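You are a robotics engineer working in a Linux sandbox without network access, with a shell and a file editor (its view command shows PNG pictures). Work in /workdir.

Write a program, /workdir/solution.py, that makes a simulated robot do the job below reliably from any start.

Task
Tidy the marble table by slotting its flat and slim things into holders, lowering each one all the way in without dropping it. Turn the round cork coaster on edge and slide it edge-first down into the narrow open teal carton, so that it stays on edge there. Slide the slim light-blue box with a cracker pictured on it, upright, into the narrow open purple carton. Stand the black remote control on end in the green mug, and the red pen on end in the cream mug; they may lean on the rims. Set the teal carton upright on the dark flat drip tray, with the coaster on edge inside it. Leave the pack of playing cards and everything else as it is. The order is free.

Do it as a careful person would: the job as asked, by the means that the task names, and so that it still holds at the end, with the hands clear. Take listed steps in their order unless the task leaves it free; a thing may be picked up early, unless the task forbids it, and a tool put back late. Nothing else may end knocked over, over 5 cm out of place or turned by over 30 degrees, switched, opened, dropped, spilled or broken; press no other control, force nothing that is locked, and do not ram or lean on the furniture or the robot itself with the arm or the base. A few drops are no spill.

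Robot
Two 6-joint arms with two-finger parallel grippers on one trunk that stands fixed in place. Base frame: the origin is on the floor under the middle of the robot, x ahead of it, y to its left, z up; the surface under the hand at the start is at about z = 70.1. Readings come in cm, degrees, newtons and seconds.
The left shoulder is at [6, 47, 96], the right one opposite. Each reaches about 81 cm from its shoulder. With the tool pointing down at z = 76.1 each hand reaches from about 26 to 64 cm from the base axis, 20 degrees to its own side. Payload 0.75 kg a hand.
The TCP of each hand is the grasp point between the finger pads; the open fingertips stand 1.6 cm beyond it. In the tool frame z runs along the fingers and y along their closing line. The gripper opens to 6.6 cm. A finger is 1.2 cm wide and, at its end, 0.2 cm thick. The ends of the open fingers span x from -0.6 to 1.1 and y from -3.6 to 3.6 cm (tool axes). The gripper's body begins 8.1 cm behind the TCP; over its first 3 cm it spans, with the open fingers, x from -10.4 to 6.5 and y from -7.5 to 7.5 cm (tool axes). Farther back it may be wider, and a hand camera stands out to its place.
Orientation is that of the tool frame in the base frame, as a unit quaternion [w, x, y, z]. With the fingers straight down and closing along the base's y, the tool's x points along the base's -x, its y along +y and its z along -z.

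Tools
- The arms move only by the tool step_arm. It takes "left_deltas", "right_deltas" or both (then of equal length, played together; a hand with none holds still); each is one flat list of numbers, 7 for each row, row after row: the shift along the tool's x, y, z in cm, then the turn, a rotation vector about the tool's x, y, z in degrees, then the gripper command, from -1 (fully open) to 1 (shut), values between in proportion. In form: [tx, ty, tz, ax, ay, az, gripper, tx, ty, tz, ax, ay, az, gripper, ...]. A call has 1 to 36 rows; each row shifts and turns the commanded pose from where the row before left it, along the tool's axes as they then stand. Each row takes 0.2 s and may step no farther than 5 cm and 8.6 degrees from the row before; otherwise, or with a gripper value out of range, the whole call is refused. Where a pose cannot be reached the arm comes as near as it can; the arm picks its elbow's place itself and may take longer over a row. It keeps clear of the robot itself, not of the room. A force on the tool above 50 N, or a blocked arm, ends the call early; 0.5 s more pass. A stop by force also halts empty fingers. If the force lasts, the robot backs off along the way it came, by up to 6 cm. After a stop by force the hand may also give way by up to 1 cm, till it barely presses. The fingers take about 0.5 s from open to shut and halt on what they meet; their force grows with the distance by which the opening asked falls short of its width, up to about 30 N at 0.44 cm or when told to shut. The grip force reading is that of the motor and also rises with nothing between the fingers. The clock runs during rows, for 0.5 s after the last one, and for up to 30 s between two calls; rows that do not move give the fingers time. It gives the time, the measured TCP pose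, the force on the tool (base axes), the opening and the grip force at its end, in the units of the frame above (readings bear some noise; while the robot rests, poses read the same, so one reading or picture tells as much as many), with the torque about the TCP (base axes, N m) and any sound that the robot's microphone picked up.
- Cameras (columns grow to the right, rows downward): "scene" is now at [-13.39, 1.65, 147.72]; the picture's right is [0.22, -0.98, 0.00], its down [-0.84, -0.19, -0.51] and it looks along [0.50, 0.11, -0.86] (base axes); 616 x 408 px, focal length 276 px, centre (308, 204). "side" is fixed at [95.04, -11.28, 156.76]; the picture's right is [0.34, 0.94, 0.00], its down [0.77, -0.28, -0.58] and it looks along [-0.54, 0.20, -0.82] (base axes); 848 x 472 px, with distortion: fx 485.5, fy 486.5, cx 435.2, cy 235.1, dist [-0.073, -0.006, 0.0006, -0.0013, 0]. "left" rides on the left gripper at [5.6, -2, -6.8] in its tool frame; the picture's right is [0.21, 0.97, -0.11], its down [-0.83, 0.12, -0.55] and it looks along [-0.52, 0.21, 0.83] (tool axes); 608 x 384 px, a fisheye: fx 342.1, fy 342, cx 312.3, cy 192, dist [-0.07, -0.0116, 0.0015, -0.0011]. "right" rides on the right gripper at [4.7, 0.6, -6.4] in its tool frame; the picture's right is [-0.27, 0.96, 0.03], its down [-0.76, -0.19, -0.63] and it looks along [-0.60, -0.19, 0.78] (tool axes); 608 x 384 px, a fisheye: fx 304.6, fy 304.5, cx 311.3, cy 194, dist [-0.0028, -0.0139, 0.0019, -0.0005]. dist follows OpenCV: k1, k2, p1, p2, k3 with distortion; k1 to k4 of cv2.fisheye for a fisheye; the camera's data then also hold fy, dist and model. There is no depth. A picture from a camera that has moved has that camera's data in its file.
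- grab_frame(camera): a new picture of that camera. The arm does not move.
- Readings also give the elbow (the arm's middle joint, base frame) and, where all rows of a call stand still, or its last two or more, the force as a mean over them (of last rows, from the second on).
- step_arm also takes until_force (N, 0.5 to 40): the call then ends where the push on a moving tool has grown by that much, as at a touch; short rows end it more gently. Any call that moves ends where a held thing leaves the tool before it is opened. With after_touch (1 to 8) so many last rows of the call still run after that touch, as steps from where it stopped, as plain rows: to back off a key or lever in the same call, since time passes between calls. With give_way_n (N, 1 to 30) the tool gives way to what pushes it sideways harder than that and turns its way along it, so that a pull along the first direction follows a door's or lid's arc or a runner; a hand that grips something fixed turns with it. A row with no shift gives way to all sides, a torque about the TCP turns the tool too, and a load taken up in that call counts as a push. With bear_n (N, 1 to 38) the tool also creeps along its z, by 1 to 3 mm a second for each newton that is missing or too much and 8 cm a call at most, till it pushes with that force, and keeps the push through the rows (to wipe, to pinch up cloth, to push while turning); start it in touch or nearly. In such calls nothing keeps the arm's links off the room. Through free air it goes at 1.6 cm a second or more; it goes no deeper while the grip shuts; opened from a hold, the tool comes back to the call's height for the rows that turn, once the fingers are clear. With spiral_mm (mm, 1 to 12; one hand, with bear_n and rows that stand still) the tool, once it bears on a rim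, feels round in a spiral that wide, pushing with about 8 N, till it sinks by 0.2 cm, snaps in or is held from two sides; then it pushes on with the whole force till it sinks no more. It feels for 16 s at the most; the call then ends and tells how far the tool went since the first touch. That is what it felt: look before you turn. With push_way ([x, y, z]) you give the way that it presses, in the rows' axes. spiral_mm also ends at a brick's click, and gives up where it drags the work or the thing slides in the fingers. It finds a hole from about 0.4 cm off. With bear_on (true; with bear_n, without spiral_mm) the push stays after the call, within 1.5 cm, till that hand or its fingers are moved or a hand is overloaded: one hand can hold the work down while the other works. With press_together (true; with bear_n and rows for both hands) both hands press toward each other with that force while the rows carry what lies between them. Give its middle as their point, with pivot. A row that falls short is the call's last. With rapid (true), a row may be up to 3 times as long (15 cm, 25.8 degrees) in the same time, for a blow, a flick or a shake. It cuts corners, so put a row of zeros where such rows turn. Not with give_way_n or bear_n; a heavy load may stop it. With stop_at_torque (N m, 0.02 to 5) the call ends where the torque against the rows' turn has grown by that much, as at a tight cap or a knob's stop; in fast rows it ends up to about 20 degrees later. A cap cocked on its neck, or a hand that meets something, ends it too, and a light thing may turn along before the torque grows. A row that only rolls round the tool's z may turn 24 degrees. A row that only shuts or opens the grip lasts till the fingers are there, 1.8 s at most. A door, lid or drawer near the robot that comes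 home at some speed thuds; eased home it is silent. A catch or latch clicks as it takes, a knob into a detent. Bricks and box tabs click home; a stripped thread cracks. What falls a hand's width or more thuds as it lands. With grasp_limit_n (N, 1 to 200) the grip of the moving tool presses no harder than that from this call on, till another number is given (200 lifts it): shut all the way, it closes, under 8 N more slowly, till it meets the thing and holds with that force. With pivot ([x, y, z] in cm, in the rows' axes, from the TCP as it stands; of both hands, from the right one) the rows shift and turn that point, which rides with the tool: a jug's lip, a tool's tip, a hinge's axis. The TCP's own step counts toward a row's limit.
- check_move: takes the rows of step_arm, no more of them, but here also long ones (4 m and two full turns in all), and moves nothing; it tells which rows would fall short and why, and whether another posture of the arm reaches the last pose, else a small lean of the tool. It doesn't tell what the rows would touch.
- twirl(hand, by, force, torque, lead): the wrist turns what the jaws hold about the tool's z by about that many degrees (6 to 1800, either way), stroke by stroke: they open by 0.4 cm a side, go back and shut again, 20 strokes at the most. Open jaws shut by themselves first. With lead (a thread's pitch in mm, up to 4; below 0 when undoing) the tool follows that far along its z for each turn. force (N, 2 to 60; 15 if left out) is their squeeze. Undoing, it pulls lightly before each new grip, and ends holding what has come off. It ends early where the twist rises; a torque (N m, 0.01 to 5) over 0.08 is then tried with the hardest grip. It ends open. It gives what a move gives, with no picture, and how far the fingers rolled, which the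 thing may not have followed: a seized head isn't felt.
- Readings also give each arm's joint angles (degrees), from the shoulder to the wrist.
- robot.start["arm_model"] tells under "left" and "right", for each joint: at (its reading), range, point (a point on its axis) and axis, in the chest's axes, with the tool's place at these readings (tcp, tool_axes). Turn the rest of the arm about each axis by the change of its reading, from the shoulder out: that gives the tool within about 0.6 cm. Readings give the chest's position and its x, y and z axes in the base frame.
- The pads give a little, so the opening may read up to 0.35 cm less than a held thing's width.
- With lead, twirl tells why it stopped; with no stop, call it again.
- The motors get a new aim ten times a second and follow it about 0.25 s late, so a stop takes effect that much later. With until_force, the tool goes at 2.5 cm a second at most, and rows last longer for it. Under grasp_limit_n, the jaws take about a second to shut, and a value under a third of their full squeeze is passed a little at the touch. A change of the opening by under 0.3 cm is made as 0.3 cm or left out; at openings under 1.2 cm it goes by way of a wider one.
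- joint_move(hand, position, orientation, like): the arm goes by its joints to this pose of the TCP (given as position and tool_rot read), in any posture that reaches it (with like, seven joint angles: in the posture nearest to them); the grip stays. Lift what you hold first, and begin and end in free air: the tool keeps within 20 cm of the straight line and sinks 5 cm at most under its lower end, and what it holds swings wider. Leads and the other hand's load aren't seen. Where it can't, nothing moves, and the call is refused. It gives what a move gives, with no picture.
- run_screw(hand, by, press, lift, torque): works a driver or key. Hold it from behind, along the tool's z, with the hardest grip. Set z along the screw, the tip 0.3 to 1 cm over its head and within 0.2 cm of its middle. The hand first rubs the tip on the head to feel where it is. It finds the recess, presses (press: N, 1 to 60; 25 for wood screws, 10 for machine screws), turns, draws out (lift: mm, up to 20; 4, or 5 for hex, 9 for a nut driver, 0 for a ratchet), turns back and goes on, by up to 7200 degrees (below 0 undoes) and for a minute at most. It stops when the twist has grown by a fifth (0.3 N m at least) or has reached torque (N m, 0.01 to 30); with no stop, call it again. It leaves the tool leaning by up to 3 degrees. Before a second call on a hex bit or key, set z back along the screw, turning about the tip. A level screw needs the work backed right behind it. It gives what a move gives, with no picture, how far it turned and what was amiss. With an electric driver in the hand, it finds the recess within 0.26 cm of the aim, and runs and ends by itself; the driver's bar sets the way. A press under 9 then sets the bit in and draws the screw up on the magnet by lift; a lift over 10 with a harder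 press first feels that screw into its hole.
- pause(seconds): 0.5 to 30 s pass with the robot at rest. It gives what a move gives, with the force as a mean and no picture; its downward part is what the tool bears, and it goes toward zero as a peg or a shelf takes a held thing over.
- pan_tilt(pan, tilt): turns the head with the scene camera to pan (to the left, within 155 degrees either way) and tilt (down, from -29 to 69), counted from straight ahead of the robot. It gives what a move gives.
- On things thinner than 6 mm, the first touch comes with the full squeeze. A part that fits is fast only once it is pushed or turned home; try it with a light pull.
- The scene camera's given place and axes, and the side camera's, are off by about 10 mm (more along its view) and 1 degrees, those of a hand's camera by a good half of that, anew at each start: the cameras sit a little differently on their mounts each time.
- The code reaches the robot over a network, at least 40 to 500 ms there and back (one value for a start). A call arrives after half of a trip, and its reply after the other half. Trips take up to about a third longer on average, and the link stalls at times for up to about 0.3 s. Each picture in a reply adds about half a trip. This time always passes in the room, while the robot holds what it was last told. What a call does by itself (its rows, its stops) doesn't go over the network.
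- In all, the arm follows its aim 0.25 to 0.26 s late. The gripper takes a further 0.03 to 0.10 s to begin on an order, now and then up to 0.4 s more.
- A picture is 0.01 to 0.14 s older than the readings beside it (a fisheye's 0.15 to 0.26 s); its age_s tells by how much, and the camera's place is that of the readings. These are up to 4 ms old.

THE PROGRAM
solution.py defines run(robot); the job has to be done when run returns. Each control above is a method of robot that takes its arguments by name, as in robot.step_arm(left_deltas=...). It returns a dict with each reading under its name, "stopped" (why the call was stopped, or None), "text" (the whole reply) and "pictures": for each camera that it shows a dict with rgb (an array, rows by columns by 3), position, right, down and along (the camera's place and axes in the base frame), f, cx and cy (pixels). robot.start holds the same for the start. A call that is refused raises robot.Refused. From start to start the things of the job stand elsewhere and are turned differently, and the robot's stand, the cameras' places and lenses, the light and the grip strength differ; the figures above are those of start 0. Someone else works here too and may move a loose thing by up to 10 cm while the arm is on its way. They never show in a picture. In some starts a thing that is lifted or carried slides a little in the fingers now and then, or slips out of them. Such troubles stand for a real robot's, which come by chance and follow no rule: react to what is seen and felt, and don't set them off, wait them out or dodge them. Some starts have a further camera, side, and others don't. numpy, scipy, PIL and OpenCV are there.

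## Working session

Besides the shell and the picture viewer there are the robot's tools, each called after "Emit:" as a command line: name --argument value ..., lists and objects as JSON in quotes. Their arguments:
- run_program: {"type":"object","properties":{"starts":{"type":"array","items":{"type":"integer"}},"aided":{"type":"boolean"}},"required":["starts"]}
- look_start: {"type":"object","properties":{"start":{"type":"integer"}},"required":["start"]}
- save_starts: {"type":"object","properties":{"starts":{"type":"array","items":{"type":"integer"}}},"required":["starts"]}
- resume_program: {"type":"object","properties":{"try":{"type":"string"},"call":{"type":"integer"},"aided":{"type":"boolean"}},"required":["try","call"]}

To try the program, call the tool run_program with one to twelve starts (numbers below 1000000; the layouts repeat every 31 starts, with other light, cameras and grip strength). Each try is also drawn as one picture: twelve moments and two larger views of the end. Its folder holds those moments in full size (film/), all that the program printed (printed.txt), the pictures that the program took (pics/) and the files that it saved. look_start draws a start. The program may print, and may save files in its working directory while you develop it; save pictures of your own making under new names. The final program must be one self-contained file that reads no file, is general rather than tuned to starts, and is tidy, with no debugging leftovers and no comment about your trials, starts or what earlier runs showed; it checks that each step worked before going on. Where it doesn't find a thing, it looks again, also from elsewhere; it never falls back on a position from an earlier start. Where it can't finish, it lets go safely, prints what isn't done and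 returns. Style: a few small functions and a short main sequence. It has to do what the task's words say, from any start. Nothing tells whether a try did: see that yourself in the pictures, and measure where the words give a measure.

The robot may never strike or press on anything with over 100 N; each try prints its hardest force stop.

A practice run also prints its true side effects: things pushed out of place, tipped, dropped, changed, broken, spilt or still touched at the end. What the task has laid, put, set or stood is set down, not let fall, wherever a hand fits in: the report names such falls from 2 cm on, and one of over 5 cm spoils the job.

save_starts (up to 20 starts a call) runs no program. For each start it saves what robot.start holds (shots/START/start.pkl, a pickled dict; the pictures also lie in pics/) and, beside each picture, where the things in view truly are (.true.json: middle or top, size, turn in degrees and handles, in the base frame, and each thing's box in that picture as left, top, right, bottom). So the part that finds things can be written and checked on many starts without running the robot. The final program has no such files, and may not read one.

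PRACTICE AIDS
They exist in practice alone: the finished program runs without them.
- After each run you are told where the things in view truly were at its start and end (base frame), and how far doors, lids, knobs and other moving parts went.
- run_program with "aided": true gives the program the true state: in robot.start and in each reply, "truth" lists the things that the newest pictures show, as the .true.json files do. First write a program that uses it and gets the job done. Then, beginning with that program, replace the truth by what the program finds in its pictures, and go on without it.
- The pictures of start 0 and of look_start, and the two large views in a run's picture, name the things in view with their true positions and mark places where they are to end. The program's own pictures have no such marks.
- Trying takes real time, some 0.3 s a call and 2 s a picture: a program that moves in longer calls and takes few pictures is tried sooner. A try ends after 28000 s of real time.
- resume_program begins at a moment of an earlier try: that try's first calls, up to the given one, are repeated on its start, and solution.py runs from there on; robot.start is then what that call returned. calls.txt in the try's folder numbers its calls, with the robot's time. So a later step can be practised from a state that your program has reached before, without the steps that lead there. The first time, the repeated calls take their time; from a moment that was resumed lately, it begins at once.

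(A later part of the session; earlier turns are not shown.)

```bash
cd /workdir && for d in runs/039*; do echo $d $(grep ^touch $d/notes.txt | tail -3 | cut -c7-60 | tr '\n' '|'); done; for d in runs/03[2-8]_* runs/04[012]_*; do [ $(ls $d | grep -c '^l0') -eq 0 ] && echo "== $d" && head -c 900 $d/printed.txt; done 2>/dev/null | head -90 | cut -c1-220
```

```text
runs/039_start127 3.76 3.71 1.1 None|3.71 3.67 2.0 None|3.66 3.67 2.2 None|
runs/039_start131 3.94 3.92 0.3 None|3.89 3.89 0.6 None|3.84 3.74 3.2 None|
runs/039_start132 3.1 3.08 0.1 None|3.05 3.1 0.1 None|3.0 2.99 0.2 None|
runs/039_start133 3.72 3.72 0.5 None|3.67 3.84 0.2 None|3.62 3.57 5.1 None|
runs/039_start134 3.87 3.81 1.4 None|3.82 3.78 2.0 None|3.77 3.78 3.1 None|
runs/039_start135 3.75 3.73 1.6 None|3.7 3.73 0.8 None|3.65 3.7 2.1 None|
runs/039_start136 3.9 3.9 0.5 None|3.85 3.91 0.3 None|3.8 3.86 3.0 None|
runs/039_start137 3.69 3.72 0.7 None|3.64 3.82 0.3 None|3.59 3.67 4.0 None|
runs/039_start138 3.73 3.71 1.1 None|3.68 3.7 2.0 None|3.63 3.66 2.8 None|
runs/039_start139 3.6 3.6 0.1 None|3.55 3.71 0.1 None|3.5 3.47 2.2 None|
runs/039_start140 3.92 3.91 0.4 None|3.87 3.91 0.0 None|3.82 3.84 3.0 None|
runs/039_start9 3.36 3.33 0.2 None|3.31 3.28 1.4 None|3.26 3.19 3.9 None|
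== runs/032_start122
3.9 (290.5, 3.86, 0.1, '') (3.86, 0.1, '')
3.85 (294.3, 3.86, 0.1, '') (3.86, 0.2, '')
3.8 (297.5, 3.74, 0.1, '') (3.74, 0.3, '')
3.75 (301.1, 3.74, 0.1, '') (3.74, 0.7, '')
3.7 (304.3, 3.71, 1.4, '') (3.71, 1.1, '')
3.65 (307.7, 3.67, 1.8, '') (3.67, 1.7, '')
3.6 (310.9, 3.67, 2.7, '') (3.67, 2.2, '')
3.55 (315.6, 3.51, 0.1, 'stopped in row 2 (left hand): the held thing left the tool; ') (3.51, 0.5, '')
3.5 (319.0, 3.51, 0.1, '') (3.51, 0.0, '')
3.45 (322.1, 3.43, 0.1, '') (3.43, 0.5, '')
3.4 (325.5, 3.43, 0.3, '') (3.43, 0.1, '')
3.35 (328.8, 3.39, 1.0, '') (3.39, 1.6, '')
3.3 (331.9, 3.35, 1.9, '') (3.35, 1.7, '')
3.25 (336.1, 3.2, 0.1, 'stopped in row 2 (left hand): the held thing left the tool; ') (3.2, 0.2, '')
3.2 (339.5, 3.2, 0.0, '') (3.2, 0.3, '')
3.15 (342.7, 3.16, 0.4, '') (3.16, 1.1, '')
== runs/033_start122
6.6 (3.67, 2.1) (3.67, 2.4) (3.67, 2.8)
4.3 (3.67, 2.6) (3.67, 3.0) (3.67, 2.7)
4.3 (3.71, 1.6) (3.67, 2.6) (3.67, 2.7)
4.3 (3.67, 2.3) (3.67, 2.8) (3.67, 2.0)
6.6 (3.67, 2.3) (3.67, 2.8) (3.67, 2.8)
4 (3.63, 4.2) 5 (3.63, 4.0) 6 (3.63, 4.6) 7 (3.59, 7.2) 8 (3.59, 7.0) 9 (3.51, 7.5) 10 (3.51, 8.4) 12 (3.31, 10.0) == runs/034_start117
6.6 (3.58, 2.9) (3.58, 2.3) (3.58, 1.6)
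4.3 (3.64, 1.5) (3.58, 3.1) (3.58, 2.8)
4.3 (3.64, 1.3) (3.56, 3.0) (3.56, 3.4)
4.3 (3.62, 1.9) (3.6, 2.7) (3.6, 1.9)
6.6 (3.64, 1.9) (3.58, 2.6) (3.58, 2.2)
4 (3.58, 2.7) 5 (3.55, 4.0) 6 (3.55, 4.4) 7 (3.49, 7.4) 8 (3.47, 7.1) 9 (3.47, 7.0) 10 (3.24, 7.9) 12 (3.08, 9.2) == runs/036_start127
(317.9, 4.44, 0.1)
(321.4, 3.33, 3.4)
(322.7, 3.33, 3.2)
(323.9, 3.33, 3.1)
0 (327.7, 4.51, 0.1) (330.9, 3.11, 2.9) (332.1, 3.11, 2.9) (333.4, 3.11, 2.9)
1 (337.1, 4.51, 0.0) (340.5, 3.04, 3.5) (341.8, 3.04, 3.8) (343.0, 3.04, 3.7)
2 (346.6, 4.48, 0.0) (350.0, 3.04, 3.2) (351.2, 3.04, 2.9) (352.5, 3.04, 3.4)
3 (356.3, 4.51, 0.1) (359.7, 3.01, 2.9) (361.1, 3.01, 2.8) (362.3, 3.01, 3.8)
4 (366.1, 4.51, 0.0) (369.5, 3.01, 3.1) (370.7, 3.01, 2.9) (371.9, 3.01, 3.6)
5 (375.9, 4.41, 0.0) (379.3, 2.97, 3.0) (380.6, 2.97, 2.9) (381.8, 2.97, 2.7)
6 (385.7, 4.38, 0.0) (389.2, 2.9, 3.6) (390.4, 2.9, 2.6) (391.6, 2.9, 3.0)
7 (395.4, 4.51, 0.0) (398.8, 2.97, 1.5) (400.6, 2.9, 3.4) (401.8, 2.9, 3.7)
== runs/037_start127
(317.9, 4.44, 0.0, '')
3.85 4.44 (321.0, 3.78, 0.7, '')
3.8 4.38 (324.1, 3.71, 0.7, '')
3.75 4.3 (327.1, 3.74, 1.2, '')
3.7 4.34 (330.3, 3.67, 1.9, '')
3.65 4.3 (333.1, 3.67, 2.6, '')
rep
3.85 4.48 (336.1, 3.88, 0.4, '')
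3.8 4.38 (339.3, 3.71, 1.9, '')
3.75 4.3 (342.5, 3.74, 0.3, '')
3.7 4.34 (345.6, 3.67, 1.9, '')
3.65 4.3 (349.2, 3.67, 2.0, 'now the measured one')
3.6 4.17 (352.7, 3.6, 4.2, 'now the measured one')
rep
3.85 4.41 (355.7, 3.81, 0.1, '')
3.8 4.41 (358.6, 3.81, 0.1, '')
3.75 4.3 (361.6, 3.74, 0.6, '')
3.7 4.34 (364.5, 3.6, 4.6, '')
rep
(365.7, 3.6, 4.4, '') (366.9, 3.6, 4.3, '')
== runs/038_start127
(4.44, 0.0)
stopped in row 2 (left hand): the held thing left the tool; the commanded pose is now the measured one
stopped in row 2 (left hand): the held thing left the tool; the commanded pose is now the measured one
3.6 (3.6, 3.9) (3.6, 4.6) (3.6, 4.3) (3.6, 4.6)
3.6 (3.64, 3.5) (3.64, 3.5) (3.64, 3.4) (3.64, 3.6)
3.65 (3.6, 5.3) (3.6, 5.0) (3.6, 4.9) (3.6, 4.6)
3.7 (3.64, 2.7) (3.64, 2.6) (3.64, 2.1) (3.64, 2.4)
3.7 (3.6, 4.2) (3.6, 4.9) (3.6, 4.9) (3.6, 4.4)
3.7 (3.6, 4.7) (3.6, 5.0) (3.6, 4.6) (3.6, 5.1)
3.75 (3.67, 1.9) (3.6, 2.4) (3.6, 2.9) (3.6, 3.6)
3.7 (3.67, 1.2) (3.57, 4.2) (3.57, 3.8) (3.57, 3.7)
== runs/040_start132
every row is in reach
L 1 (1.6, 6.6, 0.0) (3.3, 4.8, 0.1) (None, None, None) (None, None, None) (None, None, None) (5.7, 1.2, 0.1) (6.8, 0.0, 0.0) (7.8, 0.0, 0.0) (8.8, 0.0, 0.1) (9.9, 0.0, 0.0)
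L 2 (12.1, 6.58, 0.1) (13.7, 4.78, 0.1) (None, None, None) (None, None, None) (None, None, None) (16.1, 1.18, 0.0) (17.1, 0.0, 0.2) (18.2, 0.0, 0.0) (19.2, 0.0, 0.1) (20.2, 0.0, 0.0)
L 4 (22.5, 6.58, 0.1) (24.0, 5.08, 0.1) (None, None, None) (None, None, None) (None, None, None) (27.0, 0.0, 0.2) (28.0, 0.0, 0.0) (29.0, 0.0, 0.1) (30.0, 0.0, 0.1) (31.1, 0.0, 0.1)
L 7 (33.3, 6.59, 0.0) (34.8, 4.82, 0.2) (None, None, None) (None, None, None) (None, None, None) (37.3, 1.22, 0.0) (38.4, 0.06, 0.1) (39.4, 0.06, 0.0) (40.4, 0.06, 0.1) (41.4, 0.06, 0.1)
N 1 [(6.6, 5.1), (6.6, 5.4), (6.6, 4.81), (6.6, 4.8), (6.6, 4.5), (6.6, 3.91), (6.6, 3.91), (6.6, 3.6)]
N 4 [(6.58, 5.08), (6.58, 5.38), (6.58, 5.08), (6== runs/041_start127
4.51/33.5
1 6.5 6.26/0.0 4.62/2.0 4.62/1.9 4.62/3.4 4.62/3.5 4.62/3.6 4.62/3.2 4.62/3.9 4.65/2.3 4.62/3.3 4.65/3.3 4.65/3.2
1 6.4 6.12/0.0 4.65/1.9 4.65/3.2 4.65/3.1 4.65/3.3 4.65/3.3 4.72/0.9 4.69/2.9 4.69/3.3 4.72/1.0 4.69/3.4 4.69/1.1
1 6.3 6.12/0.0 4.69/2.6 4.72/1.2 4.72/2.1 4.69/3.2 4.72/3.2 4.72/2.7 4.72/3.0 4.72/2.6 4.72/3.4 4.72/3.4 4.76/3.4
4 6.5 6.23/0.0 4.72/5.8 4.76/2.9 4.72/5.3 4.76/5.5 4.76/4.1 4.72/5.8 4.76/4.2 4.76/2.1 4.79/3.9 4.79/4.3 4.79/4.3
4 6.4 6.12/0.1 4.79/3.9 4.79/4.3 4.83/3.9 4.83/3.9 4.87/4.0 4.87/4.2 4.87/4.9 4.87/5.8 4.87/4.0 4.87/3.3 4.90/4.5
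4 6.3 6.05/0.0 4.90/5.1 4.90/4.5 4.93/3.3 4.90/5.9 4.93/6.0 4.93/5.5 4.93/3.8 4.93/4.1 4.97/4.0 4.97/4.5 4.97/3.7
```

```bash
cd /workdir && cat > solution.py <<'E'
import numpy as np
def run(robot):
    def go(ws,d=0,**o):
        r=robot.step_arm(left_deltas=[float(x) for k,w in enumerate(ws) for x in (0,0,0,0,0,d*(k==0),1-2*w/6.6)],**o);return r
    for rows,back,d,o in ((2,0.5,0,dict(grasp_limit_n=200)),(2,0.5,0,{}),(1,0.5,0,{}),(2,0.5,0.05,{}),(1,0.5,0.05,{}),(2,1.2,0,{}),(1,2.5,0,{}),(1,0.35,0,{})):
        out=[]
        for n in (3.84,3.82,3.8,3.8,3.78,3.78,3.76,3.76,3.74,3.72):
            a=go([n+back]*rows,-d,**o);r=go([n]*rows,d,**o)
            out.append(f"{'o'*bool(a['stopped'])}{r['left_width']}/{r['left_grip_force']}{'!'*bool(r['stopped'])}({r['time_s']-a['time_s']:.1f})")
        print(rows,back,d,len(o),' '.join(out))
    go([6.6]*2)
E
```

```text
(no output)
```

Emit:
resume_program --try "044_start159" --call 161

```text
start 159: the program ran to its end; ended at 491 s after 161 calls; force stops 0; side effects: none; picture: runs/047_start159/film.png
truly, at the start (base frame, cm): remote control middle [27.8, 15.4, 72.2], turned 26.0 degrees; mug top [43.4, -7.7, 72.1], turned -79.0 degrees; pen middle [26.5, 42.7, 71.9], turned -112.0 degrees; mug top [55.7, 10.3, 72.1], turned 87.0 degrees; coaster middle [38.6, 51.7, 79.3], turned -89.0 degrees; tea carton top [38.3, 36.2, 71.7], turned -102.0 degrees; cracker box middle [42.9, 62.2, 77.7], turned -74.0 degrees; peppermint tea box middle [38.3, 36.2, 75.2], turned -102.0 degrees; drip tray middle [66.9, 40.1, 72.1], turned -87.0 degrees; berry tea box middle [38.6, 51.7, 75.2], turned 1.0 degrees; pack of cards middle [37.9, 18.7, 81.8], turned -89.0 degrees; mug middle [43.7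, -9.5, 76.1], turned -79.0 degrees; mug middle [41.2, 18.7, 76.1], turned 1.0 degrees; mug middle [55.7, 12.1, 76.1], turned 87.0 degrees; crisp box middle [56.7, -11.4, 73.6], turned -83.0 degrees; embossed glass middle [51.9, 70.2, 76.6], turned 3.0 degrees
truly, at the end (base frame, cm): remote control middle [27.8, 15.4, 72.2], turned 26.0 degrees; mug top [43.4, -7.7, 72.1], turned -79.0 degrees; pen middle [26.5, 42.7, 71.9], turned -112.0 degrees; mug top [55.7, 10.3, 72.1], turned 87.0 degrees; coaster middle [63.2, 38.4, 76.7], turned 143.0 degrees; tea carton top [65.1, 38.5, 72.0], turned -85.0 degrees; cracker box middle [42.9, 62.4, 77.7], turned -74.0 degrees; tea carton top [38.7, 51.5, 71.7], turned 2.0 degrees; peppermint tea box middle [65.1, 38.5, 75.5], turned -85.0 degrees; drip tray middle [66.9, 40.1, 72.1], turned -87.0 degrees; embossed glass middle [51.9, 70.2, 76.6], turned 3.0 degrees; berry tea box middle [38.7, 51.5, 75.2], turned 2.0 degrees; embossed glass middle [64.5, 59.5, 76.6], turned 53.0 degrees; embossed glass middle [49.2, 87.9, 76.6], turned -125.0 degrees; embossed glass middle [61.1, 86.2, 76.6], turned -69.0 degrees; embossed glass middle [74.1, 62.0, 76.6], turned 148.0 degrees
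2 0.5 0 1 3.89/0.2(1.2) 3.8/0.2(1.2) 3.8/0.5(1.2) 3.8/0.1(1.2) 3.8/0.1(1.2) 3.83/0.6(1.1) 3.76/1.4(1.0) 3.8/0.1(5.7) 3.8/0.5(1.0) 3.73/1.3(1.1)
2 0.5 0 0 3.83/0.0(1.0) 3.83/0.1(1.1) 3.86/0.0(1.0) 3.86/0.5(1.1) 3.76/0.0(1.0) 3.76/0.5(1.1) 3.8/0.7(1.2) 3.8/0.1(5.7) 3.8/0.5(1.0) 3.76/1.7(1.1)
1 0.5 0 0 3.86/0.0(0.8) 3.86/0.0(1.0) 3.86/0.0(0.9) 3.86/0.2(0.8) 3.76/0.6(1.0) 3.8/0.2(1.0) 3.8/0.2(1.0) 3.8/0.3(0.8) 3.8/0.4(0.9) 3.76/1.7(0.8)
2 0.5 0.05 0 3.86/0.2(1.1) 3.86/0.0(1.2) 3.76/0.5(1.2) 3.76/0.2(1.2) 3.8/0.2(1.1) 3.8/0.3(1.0) 3.8/0.4(1.2) 3.8/0.1(1.0) 3.76/1.5(1.2) 3.76/0.8(1.0)
1 0.5 0.05 0 3.86/0.3(1.0) 3.86/0.5(0.8) 3.76/0.2(1.0) 3.8/0.1(1.0) 3.8/0.3(1.0) 3.8/0.1(1.0) 3.8/0.1(1.0) 3.8/0.3(0.9) 3.8/0.1(1.2) 3.76/1.4(1.0)
2 1.2 0 0 3.86/0.0(1.2) 3.86/0.2(1.2) 3.86/0.2(1.2) 3.86/0.2(1.2) 3.76/0.6(1.2) 3.76/0.2(1.1) 3.8/0.2(1.2) 3.8/0.0(1.1) 3.8/0.4(1.2) 3.73/0.9(1.1)
1 2.5 0 0 3.86/0.0(1.0) 3.86/0.1(0.9) 3.86/0.1(1.0) 3.86/0.2(0.9) 3.76/0.1(1.0) 3.76/0.5(0.9) 3.8/0.6(1.0) 3.8/0.4(1.0) 3.8/0.3(1.0) 3.73/1.5(0.9)
1 0.35 0 0 3.83/0.1(0.8) 3.83/0.1(1.3) 3.83/0.0(1.2) 3.83/0.1(1.3) 3.76/0.7(1.2) 3.76/0.1(1.3) 3.8/0.5(1.3) 3.8/0.6(1.2) 3.8/0.1(1.3) 3.76/1.3(1.3)
```

```bash
cd /workdir && cat > solution.py <<'E'
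import numpy as np
def run(robot):
    def go(ws,d=0,**o):
        r=robot.step_arm(left_deltas=[float(x) for k,w in enumerate(ws) for x in (0,0,0,0,0,d*(k==0),1-2*w/6.6)],**o);return r
    V=((2,0.5,0,dict(grasp_limit_n=200)),(2,0.5,0,{}),(1,0.5,0,{}),(2,0.5,0.05,{}),(1,0.5,0.05,{}),(5,0.5,0,{}),(1,2.5,0,{}),(1,0.35,0,{}))
    for n in (3.72,3.7,3.69,3.68,3.67,3.66,3.65,3.64,3.63,3.62,3.61,3.6,3.58,3.56):
        out=[]
        for rows,back,d,o in V:
            a=go([n+back]*rows,-d,**o);r=go([n]*rows,d,**o)
            out.append(f"{'o'*bool(a['stopped'])}{r['left_width']}/{r['left_grip_force']:.0f}{'!'*bool(r['stopped'])}{'L'*(r['time_s']-a['time_s']>1.1+0.2*rows)}")
        print(n,' '.join(out))
    go([6.6]*2)
E
```

```text
(no output)
```

Emit:
resume_program --try "044_start159" --call 161

```text
start 159: the program ran to its end; ended at 620 s after 225 calls; force stops 0; side effects: none; picture: runs/048_start159/film.png
truly, at the start (base frame, cm): remote control middle [27.8, 15.4, 72.2], turned 26.0 degrees; mug top [43.4, -7.7, 72.1], turned -79.0 degrees; pen middle [26.5, 42.7, 71.9], turned -112.0 degrees; mug top [55.7, 10.3, 72.1], turned 87.0 degrees; coaster middle [38.6, 51.7, 79.3], turned -89.0 degrees; tea carton top [38.3, 36.2, 71.7], turned -102.0 degrees; cracker box middle [42.9, 62.2, 77.7], turned -74.0 degrees; peppermint tea box middle [38.3, 36.2, 75.2], turned -102.0 degrees; drip tray middle [66.9, 40.1, 72.1], turned -87.0 degrees; berry tea box middle [38.6, 51.7, 75.2], turned 1.0 degrees; pack of cards middle [37.9, 18.7, 81.8], turned -89.0 degrees; mug middle [43.7, -9.5, 76.1], turned -79.0 degrees; mug middle [41.2, 18.7, 76.1], turned 1.0 degrees; mug middle [55.7, 12.1, 76.1], turned 87.0 degrees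; crisp box middle [56.7, -11.4, 73.6], turned -83.0 degrees; embossed glass middle [51.9, 70.2, 76.6], turned 3.0 degrees
truly, at the end (base frame, cm): remote control middle [27.8, 15.4, 72.2], turned 26.0 degrees; mug top [43.4, -7.7, 72.1], turned -79.0 degrees; pen middle [26.5, 42.7, 71.9], turned -112.0 degrees; mug top [55.7, 10.3, 72.1], turned 87.0 degrees; coaster middle [63.2, 38.4, 76.7], turned 143.0 degrees; tea carton top [65.1, 38.5, 72.0], turned -85.0 degrees; cracker box middle [42.8, 62.4, 77.7], turned -74.0 degrees; tea carton top [38.7, 51.5, 71.7], turned 2.0 degrees; peppermint tea box middle [65.1, 38.5, 75.5], turned -85.0 degrees; drip tray middle [66.9, 40.1, 72.1], turned -87.0 degrees; embossed glass middle [51.9, 70.2, 76.6], turned 3.0 degrees; berry tea box middle [38.7, 51.5, 75.2], turned 2.0 degrees; embossed glass middle [64.5, 59.5, 76.6], turned 53.0 degrees; embossed glass middle [49.2, 87.9, 76.6], turned -125.0 degrees; embossed glass middle [61.1, 86.2, 76.6], turned -69.0 degrees; embossed glass middle [74.1, 62.0, 76.6], turned 148.0 degrees
3.72 3.76/2 3.7/5 3.76/2 3.7/5 3.76/1 3.53/19 3.73/0 3.73/0
3.7 3.73/0 3.76/0 3.76/0 3.76/0 3.7/2 3.73/0 3.73/0 3.73/0
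3.69 3.63/5 3.7/2 3.73/0L 3.66/6 3.7/1 3.73/0 3.73/0 3.73/0
3.68 3.7/2 3.73/0L 3.63/6 3.7/1 3.73/0 3.66/6 3.7/2 3.73/1L
3.67 3.7/2 3.63/5 3.7/1 3.63/5 3.7/1 3.46/18 3.7/0L 3.7/0
3.66 3.7/0 3.7/0 3.7/1 3.66/1 3.7/0L 3.7/0L 3.7/1 3.7/0
3.65 3.66/1 3.7/0L 3.6/5 3.66/2 3.7/1 3.7/0L 3.7/0 3.7/0L
3.64 3.66/2 3.6/5 3.66/1 3.6/5 3.66/2 3.6/5 3.66/1 3.6/5
3.63 3.66/2 3.6/6 3.66/2 3.6/6 3.66/2 3.6/5 3.66/2 3.6/5L
3.62 3.66/2 3.6/5 3.66/2 3.6/5 3.66/1 3.43/20 3.66/1L 3.66/0
3.61 3.56/6 3.63/2 3.66/0L 3.56/6 3.63/1 3.66/1L 3.66/0 3.56/5L
3.6 3.63/2 3.43/20 3.56/5 3.63/1 3.43/20 3.63/2 3.63/0L 3.66/0
3.58 3.63/2 3.56/5 3.63/2 3.56/6 3.63/2 3.56/6 3.63/1 3.56/17
3.56 3.6/2 3.53/5 3.6/2 3.53/6 3.6/1 3.53/5 3.6/2 3.53/5
```

```bash
cd /workdir && cat > solution.py <<'E'
import numpy as np
def run(robot):
    sign=[1]
    def go(ws,d=0,**o):
        rows=[]
        for w in ws: sign[0]*=-1;rows+=[sign[0]*d,0,0,0,0,0,1-2*w/6.6]
        return robot.step_arm(left_deltas=[float(x) for x in rows],**o)
    for rows,d in ((1,0.1),(2,0.1),(6,0.1),(1,0),(2,0),(6,0)):
        out=[]
        for n in np.r_[np.arange(3.74,3.55,-0.0125)]:
            a=go([n+0.5]*2);r=go([n]*rows,d)
            out.append(f"{r['left_width']}/{r['left_grip_force']:.0f}{'!'*bool(r['stopped'])}"+(f"L{r['time_s']-a['time_s']:.0f}" if r['time_s']-a['time_s']>1.3+0.2*rows else ''))
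            if r['left_grip_force']>2.8:
                r=go([r['left_width']]*10,0.1);out[-1]+=f">{r['left_width']}/{r['left_grip_force']:.0f}"
        print(rows,d,' '.join(out))
    go([6.6]*2)
E
grep -n -B1 joint_move runs/043_start142/calls.txt | tail -2
```

```text
158-158 317.5 s step_arm
159:159 318.3 s joint_move
```

Emit:
resume_program --try "043_start142" --call 132

```text
start 142: the program ran to its end; ended at 738 s after 280 calls; force stops 0; side effects: none; picture: runs/049_start142/film.png
truly, at the start (base frame, cm): remote control middle [25.4, -12.0, 71.5], turned -5.0 degrees; mug top [31.7, -34.6, 71.4], turned -12.0 degrees; pen middle [31.4, 18.9, 71.2], turned -39.0 degrees; mug top [52.7, -10.6, 71.4], turned 106.0 degrees; coaster middle [41.6, 27.9, 78.4], turned -94.0 degrees; tea carton top [33.1, 8.0, 71.0], turned -2.0 degrees; cracker box middle [39.8, 53.4, 76.9], turned -88.0 degrees; tea carton top [41.6, 27.9, 71.0], turned -4.0 degrees; peppermint tea box middle [33.1, 8.0, 74.4], turned -2.0 degrees; drip tray middle [65.3, 14.6, 71.4], turned 82.0 degrees; pack of cards middle [37.6, -4.9, 81.1], turned -94.0 degrees; mug middle [40.9, -5.1, 75.4], turned -4.0 degrees; mug middle [52.2, -8.9, 75.4], turned 106.0 degrees; berry tea box middle [41.6, 27.9, 74.4], turned -4.0 degrees; embossed glass middle [57.1, 47.1, 76.1], turned 30.0 degrees; folded paper middle [63.4, -12.6, 71.2], its own corners [[63.8, -6.3, 72.0], [62.2, -18.8, 70.7], [63.0, -18.9, 70.7], [64.4, -6.3, 72.0]], 100% lying open
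truly, at the end (base frame, cm): remote control middle [25.4, -12.0, 71.5], turned -5.0 degrees; mug top [31.7, -34.6, 71.4], turned -12.0 degrees; pen middle [31.4, 18.9, 71.2], turned -39.0 degrees; coaster middle [63.3, 12.8, 75.9], turned 162.0 degrees; tea carton top [65.0, 13.1, 71.3], turned 105.0 degrees; cracker box middle [39.7, 53.5, 76.9], turned -89.0 degrees; tea carton top [41.6, 27.6, 71.0], turned -5.0 degrees; peppermint tea box middle [65.0, 13.1, 74.7], turned 105.0 degrees; drip tray middle [65.3, 14.6, 71.4], turned 82.0 degrees; embossed glass middle [57.1, 47.1, 76.1], turned 30.0 degrees; embossed glass middle [55.1, 65.2, 76.1], turned -126.0 degrees; berry tea box middle [41.6, 27.6, 74.4], turned -5.0 degrees; embossed glass middle [66.5, 58.3, 76.1], turned -59.0 degrees; embossed glass middle [64.5, 35.0, 76.1], turned 10.0 degrees; embossed glass middle [74.4, 50.6, 76.1], turned 46.0 degrees; embossed glass middle [78.0, 34.2, 76.1], turned 95.0 degrees
1 0.1 3.67/21!L2>3.78/3 3.81/2 3.81/3 3.78/3>3.81/1 3.78/5>3.81/1 3.78/4>3.81/1 3.78/5>3.81/2 3.78/4>3.78/4 3.78/6>3.78/6 3.78/6>3.75/7 3.78/6>3.75/7 3.75/7>3.67/21 3.78/8>3.75/7 3.75/7>3.75/7 3.75/8>3.67/22 3.75/9>3.67/21
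2 0.1 3.67/21!>3.78/3 3.81/3 3.81/2 3.78/3>3.81/1 3.78/3>3.81/0 3.78/5>3.81/1 3.78/4>3.78/4 3.78/6>3.75/6 3.78/7>3.75/6 3.78/6>3.75/7 3.78/6>3.75/7 3.75/7>3.67/21 3.75/7>3.75/7 3.75/8>3.67/22 3.75/9>3.67/21 3.75/8>3.67/22
6 0.1 3.67/21!>3.78/3 3.81/2 3.81/3 3.81/3>3.81/1 3.81/3>3.83/1 3.78/5>3.81/1 3.78/4>3.78/4 3.78/6>3.78/6 3.78/6>3.78/7 3.75/6>3.75/7 3.75/7>3.75/7 3.75/7>3.75/6 3.75/6>3.75/7 3.75/7>3.75/7 3.75/9>3.67/21 3.75/9>3.67/21
1 0 3.67/22!>3.78/5 3.78/9>3.83/0 3.67/22!L2>3.78/5 3.81/4>3.81/2 3.81/3L2>3.83/1 3.78/5L2>3.81/2 3.78/4>3.78/4 3.78/6>3.78/6 3.78/6>3.78/7 3.78/7>3.78/6 3.78/7>3.75/7 3.78/7>3.75/7 3.78/8>3.75/6 3.75/7>3.67/22 3.75/9>3.67/22 3.75/9>3.67/22
2 0 3.67/21!>3.78/5 3.67/22!>3.78/5 3.81/3>3.81/3 3.81/3L2>3.83/1 3.78/5>3.83/1 3.78/4>3.78/4 3.78/6>3.78/7 3.78/6>3.78/6 3.78/6>3.78/6 3.78/6>3.78/6 3.75/7>3.75/6 3.78/7>3.75/7 3.75/7>3.67/21 3.75/7>3.75/7 3.75/9>3.67/21 3.75/9>3.67/21
6 0 3.67/22!>3.78/5 3.81/3 3.81/2 3.81/3 3.78/5>3.81/2 3.78/5>3.81/1 3.78/4>3.78/4 3.78/6>3.78/6 3.75/6>3.67/21 3.78/7>3.75/6 3.75/6>3.75/7 3.75/7>3.75/7 3.75/7>3.75/6 3.75/8>3.75/7 3.75/9>3.67/22 3.75/8>3.67/21
```

```bash
cd /workdir && wc -l src/*.py && cat src/f_arm.py
```

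```text
  119 src/a_geometry.py
  155 src/b_shapes.py
  181 src/c_view.py
  518 src/d_world.py
  105 src/e_room.py
  217 src/f_arm.py
  232 src/g_plan.py
  363 src/h_jobs.py
 1890 total
# ---------------------------------------------------------------- moving an arm

OPEN, NO_LIMIT = 6.6, 200
RANDOM = np.random.default_rng(0)
MIRROR = {"left": np.ones(6), "right": np.array([-1, 1, 1, -1, 1, -1])}
PARKED = np.array([50, -14, 100, 0, 90, 0])
LOOKING_DOWN = np.array([0, 10, 80, 0, 90, 0])


def facing(side, point):
    """A raised posture with the hand over the table, turned toward a point."""
    x, y = (point - SHOULDER[side])[:2]
    return LOOKING_DOWN + [np.degrees(np.arctan2(y, x)), 0, 0, 0, 0, 0]


class Setback(Exception):
    """A step did not work out."""


class BadHold(Setback):
    """A setback that calls for putting the thing down and taking it anew."""


class DeadEnd(Setback):
    """A setback that trying again at once would not mend."""


class Arm:
    """Takes an arm to wanted joint readings, allowing for the friction and sag of its joints."""

    def __init__(self, world, side):
        self.world, self.side, self.opening = world, side, OPEN
        self.way_out, self.taken_from = [], None
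        self.extra_lag, self.forward = np.zeros((2, 6)), np.ones(6, bool)
        self.take_bearings()

    def take_bearings(self):
        """Command the pose that the arm has, so that the rows to come start from a known one."""
        robot, reply, side = self.world.robot, self.world.reply, self.side
        self.aim, self.wanted = read_pose(reply, side), self.joints()
        with suppress(robot.Refused):
            self.world.reply = robot.joint_move(
                hand=side, position=list(reply[f"{side}_position"]),
                orientation=list(reply[f"{side}_tool_rot"]), like=list(reply[f"{side}_joint angles"]))

    def joints(self):
        return read_joints(self.world.reply, self.side)

    def width(self):
        return self.world.reply[f"{self.side}_width"]

    def grip_force(self):
        return self.world.reply[f"{self.side}_grip_force"]

    def grips(self, width):
        """Whether the fingers press on something that is not much thinner than this."""
        return self.width() > 0.5 * width and self.grip_force() > 0.8

    def lag(self, q):
        """By how much each joint will read more than it is told, going the way it last went."""
        load = np.sin(np.radians(q[1] + 11.3)) + 0.65 * np.sin(np.radians(q[1] + q[2]))
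        usual = np.array([[0.15, 0.3 + 1.2 * load, 0.55, 0.25, 0.25, 0.25],
                          [-0.15, -0.55, -0.35, -0.25, -0.25, -0.25]])
        return np.choose(self.forward, usual + self.extra_lag)

    def rows_to(self, pose):
        """Rows of step_arm that take the commanded pose to this one."""
        step, rows = step_between(self.aim, pose), []
        count, start = int(max(norm(step[:3]) / 4.8, norm(step[3:]) / 8.3)) + 1, self.aim
        for part in np.arange(1, count + 1) / count:
            before, self.aim = self.aim, start @ nudge(part * step)
            rows.append(step_between(before, self.aim))
        return rows

    def send(self, rows, **options):
        grip = 1 - 2 * self.opening / OPEN
        for first in range(0, len(rows), 36):
            deltas = [float(number) for row in rows[first:first + 36] for number in (*row, grip)]
            reply = self.world.robot.step_arm(**{f"{self.side}_deltas": deltas}, **options)
            self.world.reply = reply
            if reply["stopped"] or "out of reach" in reply["text"]:
                self.take_bearings()
                raise Setback(f"the {self.side} arm stopped: {reply['stopped'] or 'out of reach'}")

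    def follow(self, path, free=True, **options):
        """Go through these postures; where the arm ends up free, learn from how far it is off."""
        rows = []
        for q in path:
            self.forward = np.where(np.abs(q - self.wanted) > 0.03, q > self.wanted, self.forward)
            self.wanted = q
            rows += self.rows_to(tool_pose(self.side, q - self.lag(q)))
        self.send(rows + [np.zeros(6)], **options)
        miss = self.joints() - self.wanted
        if free:
            self.extra_lag[self.forward.astype(int), range(6)] += miss
            self.extra_lag = np.clip(self.extra_lag, -2, 2)

    def settle(self, tolerance=0.15):
        """Correct the joints that came to rest off the mark."""
        wanted = self.wanted
        for _ in range(3):
            self.wanted = q = self.joints()
            miss = step_between(tool_pose(self.side, q), tool_pose(self.side, wanted))
            if norm(miss[:3]) + 0.05 * norm(miss[3:]) < tolerance:
                break
            self.follow([np.where(np.abs(wanted - q) > [0.08, 0.08, 0.1, 0.2, 0.2, 0.4], wanted, q)])
        self.wanted = self.joints()

    def slide(self, *poses, pace=1.2, **options):
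        """Take the tool in straight lines through these true poses, by pace cm a row."""
        start, path = self.world.tool(self.side, q=self.wanted), []
        for pose in poses:
            step = step_between(start, pose)
            count = int(max(norm(step[:3]), norm(step[3:]) / 2.5) / pace) + 1
            path += [start @ nudge(part * step) for part in np.arange(1, count + 1) / count]
            start = pose
        path = self.world.joints(self.side, np.array(path))
        if joint_room(path).min() < -4:
            raise Setback(f"the {self.side} arm cannot reach there")
        self.follow(path, **options)

    def travel(self, goal):
        """Go to a posture by the joints, raised on the way as far as is needed to clear all."""
        if joint_room(goal) < -4:
            raise Setback(f"the {self.side} arm cannot reach there")
        start, room = self.wanted, Room(self.world)
        routes = []
        for rise in (0, 3, 6, 10, 15, 20, 30, 40):
            up = np.array([0, -rise, 0, 0, 0, 0])
            stops = np.array([start, start + up, goal + up, goal])
            stops[1:3] = np.maximum(stops[1:3], JOINT_MIN)
            path = np.vstack([np.linspace(a, b, int(norm((b - a) / [3, 3, 4, 6, 6, 7])) + 2)[1:]
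                              for a, b in zip(stops, stops[1:]) if np.any(a != b)] or [goal])
            gaps = room.clearance(self.side, np.vstack([start, path]))
            tools = tool_pose(self.side, np.vstack([start, path]))[:, :3, 3]
            needed = np.minimum(gaps[0] - 0.3 + 0.15 * norm(tools - tools[0], axis=1),
                                gaps[-1] - 0.3 + 0.15 * norm(tools - tools[-1], axis=1))
            routes.append((np.max(np.minimum(needed, 3.5) - gaps), path))
            if routes[-1][0] <= 0:
                break
        self.follow(min(routes, key=lambda route: route[0])[1])

    def view_quality(self, lenses, points):
        """How well each point would show from each pose of the hand's camera."""
        world, side, view = self.world, self.side, self.world.views[self.side]
        row, column, inside = view.pixels(place(inv(lenses), points))
        own = grey_erosion(world.cover(view, world.hand_parts(side) + world.load(side)), 5)
        sight = lenses[:, None, :3, 3] - points
        return (inside * np.isinf(own[row // 2, column // 2]) * ramp(unit(sight)[..., Z], 0.55, 9, 0.4)
                * np.minimum(1, 36 / norm(sight, axis=-1))**2)

    def aim_at(self, points, near, freedom, weigh=lambda eyes: 1):
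        """Go to the posture, within some degrees of freedom from near, in which the camera has the
        best view of the points; gives how well each of them is in view.

        weigh tells what each point counts for from each place of the camera."""
        world, side = self.world, self.side
        offsets = RANDOM.normal(size=(3000, 6)) * np.linspace(0, 1, 3000)[:, None]**0.5
        q = near + freedom * offsets * [0.8, 0.5, 0.6, 0.8, 0.8, 2]
        lenses = world.tool(side, q=q) @ world.lens(side)
        quality, room = self.view_quality(lenses, points), Room(world).clearance(side, q)
        worth = (quality * weigh(lenses[:, :3, 3])).sum(1)
        cost = (strain(q) + squeeze(room, np.clip(room[0] - 0.1, 0.5, 2.5), 5)
                + norm(offsets, axis=1) / 4)
        cost[lenses[:, Z, 3] < min(lenses[0, Z, 3] - 1, world.table() + 28)] = np.inf
        best = np.argmin(cost - 8 * worth / worth[np.isfinite(cost)].max(initial=1e-6))
        if np.isfinite(cost[best]):
            self.travel(q[best])
        return quality[best]

    def watch(self, points):
        """Aim at points round the other hand from the side of its fingers, past its arm."""
        world, other = self.world, OTHER[self.side]

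        def weigh(eyes):
            sights = unit(eyes - points[:, None])
            hits = [[shape.hit(place(inv(pose), point)[0], rays @ pose[:3, :3])
                     for point, rays in zip(points, sights)] for shape, pose in world.arm_parts(other)]
            return (np.isinf(hits).all(0) * (0.3 + np.abs(sights @ world.tool(other)[:3, Y]))).T

        self.aim_at(points, facing(self.side, points.mean(0)), 36, weigh)

    def withdraw(self):
        """Leave a tight place by the poses that were noted for it."""
        poses, self.way_out = self.way_out, []
        poses = [pose for pose in poses if joint_room(self.world.joints(self.side, pose)) > -3]
        if poses:
            self.slide(*poses, pace=0.8)

    def park(self):
        if norm(self.wanted - PARKED * MIRROR[self.side]) > 5:
            self.travel(PARKED * MIRROR[self.side])

    def grip(self, opening):
        self.opening = opening
        self.send([np.zeros(6)] * 2)

    def pinch(self, width, force):
        """Close the fingers on a fragile thing by ever narrower tries, until they press this hard.
        A limit on the grip would be passed at the touch."""
        posture = self.wanted
        for narrow in np.arange(width + 0.2, width - 0.5, -0.025):
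            for opening in (narrow + 0.5, narrow):
                self.opening = opening
                with suppress(Setback):
                    self.follow([posture], free=False, grasp_limit_n=NO_LIMIT)
            NOTE("touch", round(narrow, 3), self.width(), self.grip_force(), self.world.reply["stopped"])
            if self.grip_force() > force:
                break

    def unwedge(self):
        """If the opening fingers have met something, ease them off it."""
        self.grip(self.opening)
        if self.width() < self.opening - 0.25:
            self.grip(max(self.width() - 0.8, 0.5 * self.width()))
```

```bash
cd /workdir && cat dev/build.sh && cat dev/hooks.py && cat solution.py | head -80
```

```text
#!/bin/bash
cd /workdir
if [ $# -eq 0 ]; then cat src/*.py | grep -vE '^\s+(TRACE|NOTE)\(' > solution.py; else cat src/*.py "$@" > solution.py; fi
python3 -c "import ast;ast.parse(open('solution.py').read())"; wc -l solution.py
import pickle,time,traceback
exec(open('/workdir/dev/truth.py').read())
LOG=[];SAVE_LOG=True
class Tap:
    def __init__(s,r): s.r=r;s.last=None
    def __getattr__(s,k): return getattr(s.r,k)
    def grab_frame(s,camera): s.last=s.r.grab_frame(camera=camera);return s.last
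def state(w):
    d={k:v for k,v in w.__dict__.items() if k not in('robot','views','belief','clutter')};d['mean']=w.belief.mean;d['cov']=w.belief.cov;d['bits']=np.packbits(w.clutter)
    return pickle.dumps(d)
def NOTE(*a): print(*a,file=open('notes.txt','a'))
def TRACE(w,name,view,fit,proof,pose,std):
    if name in w.lost: NOTE('      try',name,place(w.parent(name)@pose,SHAPES[name].middle)[0].round(1),'sup %.2f share %.2f match %.2f'%(fit.support,fit.share,fit.match))
_init=World.__init__
def init(w,robot):
    for c in ('left','right','scene'):
        if c not in robot.start['pictures']: r=robot.grab_frame(camera=c);robot.start['pictures'][c]=r['pictures'][c];robot.start['truth']=r.get('truth',[])
    _init(w,Tap(robot));globals()['W']=w
World.__init__=init
_look=World.look
TN={'remote':'remote control','teal carton':'peppermint tea box','purple carton':'berry tea box'}
G=None
def look(w,camera):
    global G
    st=state(w);K=dict(w.known);B={k:w.middle(k) for k in K}
    seen=_look(w,camera);r=w.robot.last;i=len(LOG);LOG.append(0)
    p=dict(r['pictures'][camera]);cv2.imwrite(f'o{i:03d}.jpg',overlay(w,camera,p,seen))
    if SAVE_LOG: p['rgb']=cv2.imencode('.png',p['rgb'])[1];pickle.dump((camera,p,st,r.get('truth')),open(f'l{i:03d}.pkl','wb'))
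    if i==13 and 'truth' in r: G=align(w,true_poses(w.robot.start['truth']))
    tr=[f'NEW {k} {(w.middle(k)-B.get(k,0)).round(1)}' for k in w.known if K.get(k) is not w.known[k] and k not in w.inside]
    for n,side in w.held.items():
        for t in r.get('truth',[]):
            if t['name']==TN.get(n,n):
                c=place(inv(G@w.tool(side)),np.array([t['centre']]))[0];e=place(inv(w.tool(side))@w.body(n),SHAPES[n].middle*[0,0,1])[0]
                tr.append(f"T:{c.round(1)} err {(c-e).round(1)} tilt {t['tilt']} z{t['foot_top_z'][0]}")
    NOTE(f'  pic {i}',camera[0],round(w.reply['time_s']),' '.join(n[:4]+('*' if n in w.held else '') for n in SHAPES if n in seen),'LOST' if w.lost else '',w.lost or '',*tr)
    return seen
World.look=look
_follow=Arm.follow
def follow(a,path,**o):
    _follow(a,path,**o);m=a.joints()-a.wanted
    NOTE('         move',a.side[0],len(path),'to',a.wanted.round(0),'miss',(tool_pose(a.side,a.joints())-tool_pose(a.side,a.wanted))[:3,3].round(2),'w',a.width())
Arm.follow=follow
def wrapf(n):
    f=globals()[n]
    def g(*a,**k):
        NOTE('>',n,*[x for x in a if isinstance(x,str)])
        try: return f(*a,**k)
        except Setback as e: NOTE('! SETBACK',n,e);raise
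    globals()[n]=g
for n in ('pick','push','slot_in','set_down','let_go','survey'): wrapf(n)
import numpy as np
def run(robot):
    sign=[1]
    def go(ws,d=0,**o):
        rows=[]
        for w in ws: sign[0]*=-1;rows+=[sign[0]*d,0,0,0,0,0,1-2*w/6.6]
        return robot.step_arm(left_deltas=[float(x) for x in rows],**o)
    for rows,d in ((1,0.1),(2,0.1),(6,0.1),(1,0),(2,0),(6,0)):
        out=[]
        for n in np.r_[np.arange(3.74,3.55,-0.0125)]:
            a=go([n+0.5]*2);r=go([n]*rows,d)
            out.append(f"{r['left_width']}/{r['left_grip_force']:.0f}{'!'*bool(r['stopped'])}"+(f"L{r['time_s']-a['time_s']:.0f}" if r['time_s']-a['time_s']>1.3+0.2*rows else ''))
            if r['left_grip_force']>2.8:
                r=go([r['left_width']]*10,0.1);out[-1]+=f">{r['left_width']}/{r['left_grip_force']:.0f}"
        print(rows,d,' '.join(out))
    go([6.6]*2)
```

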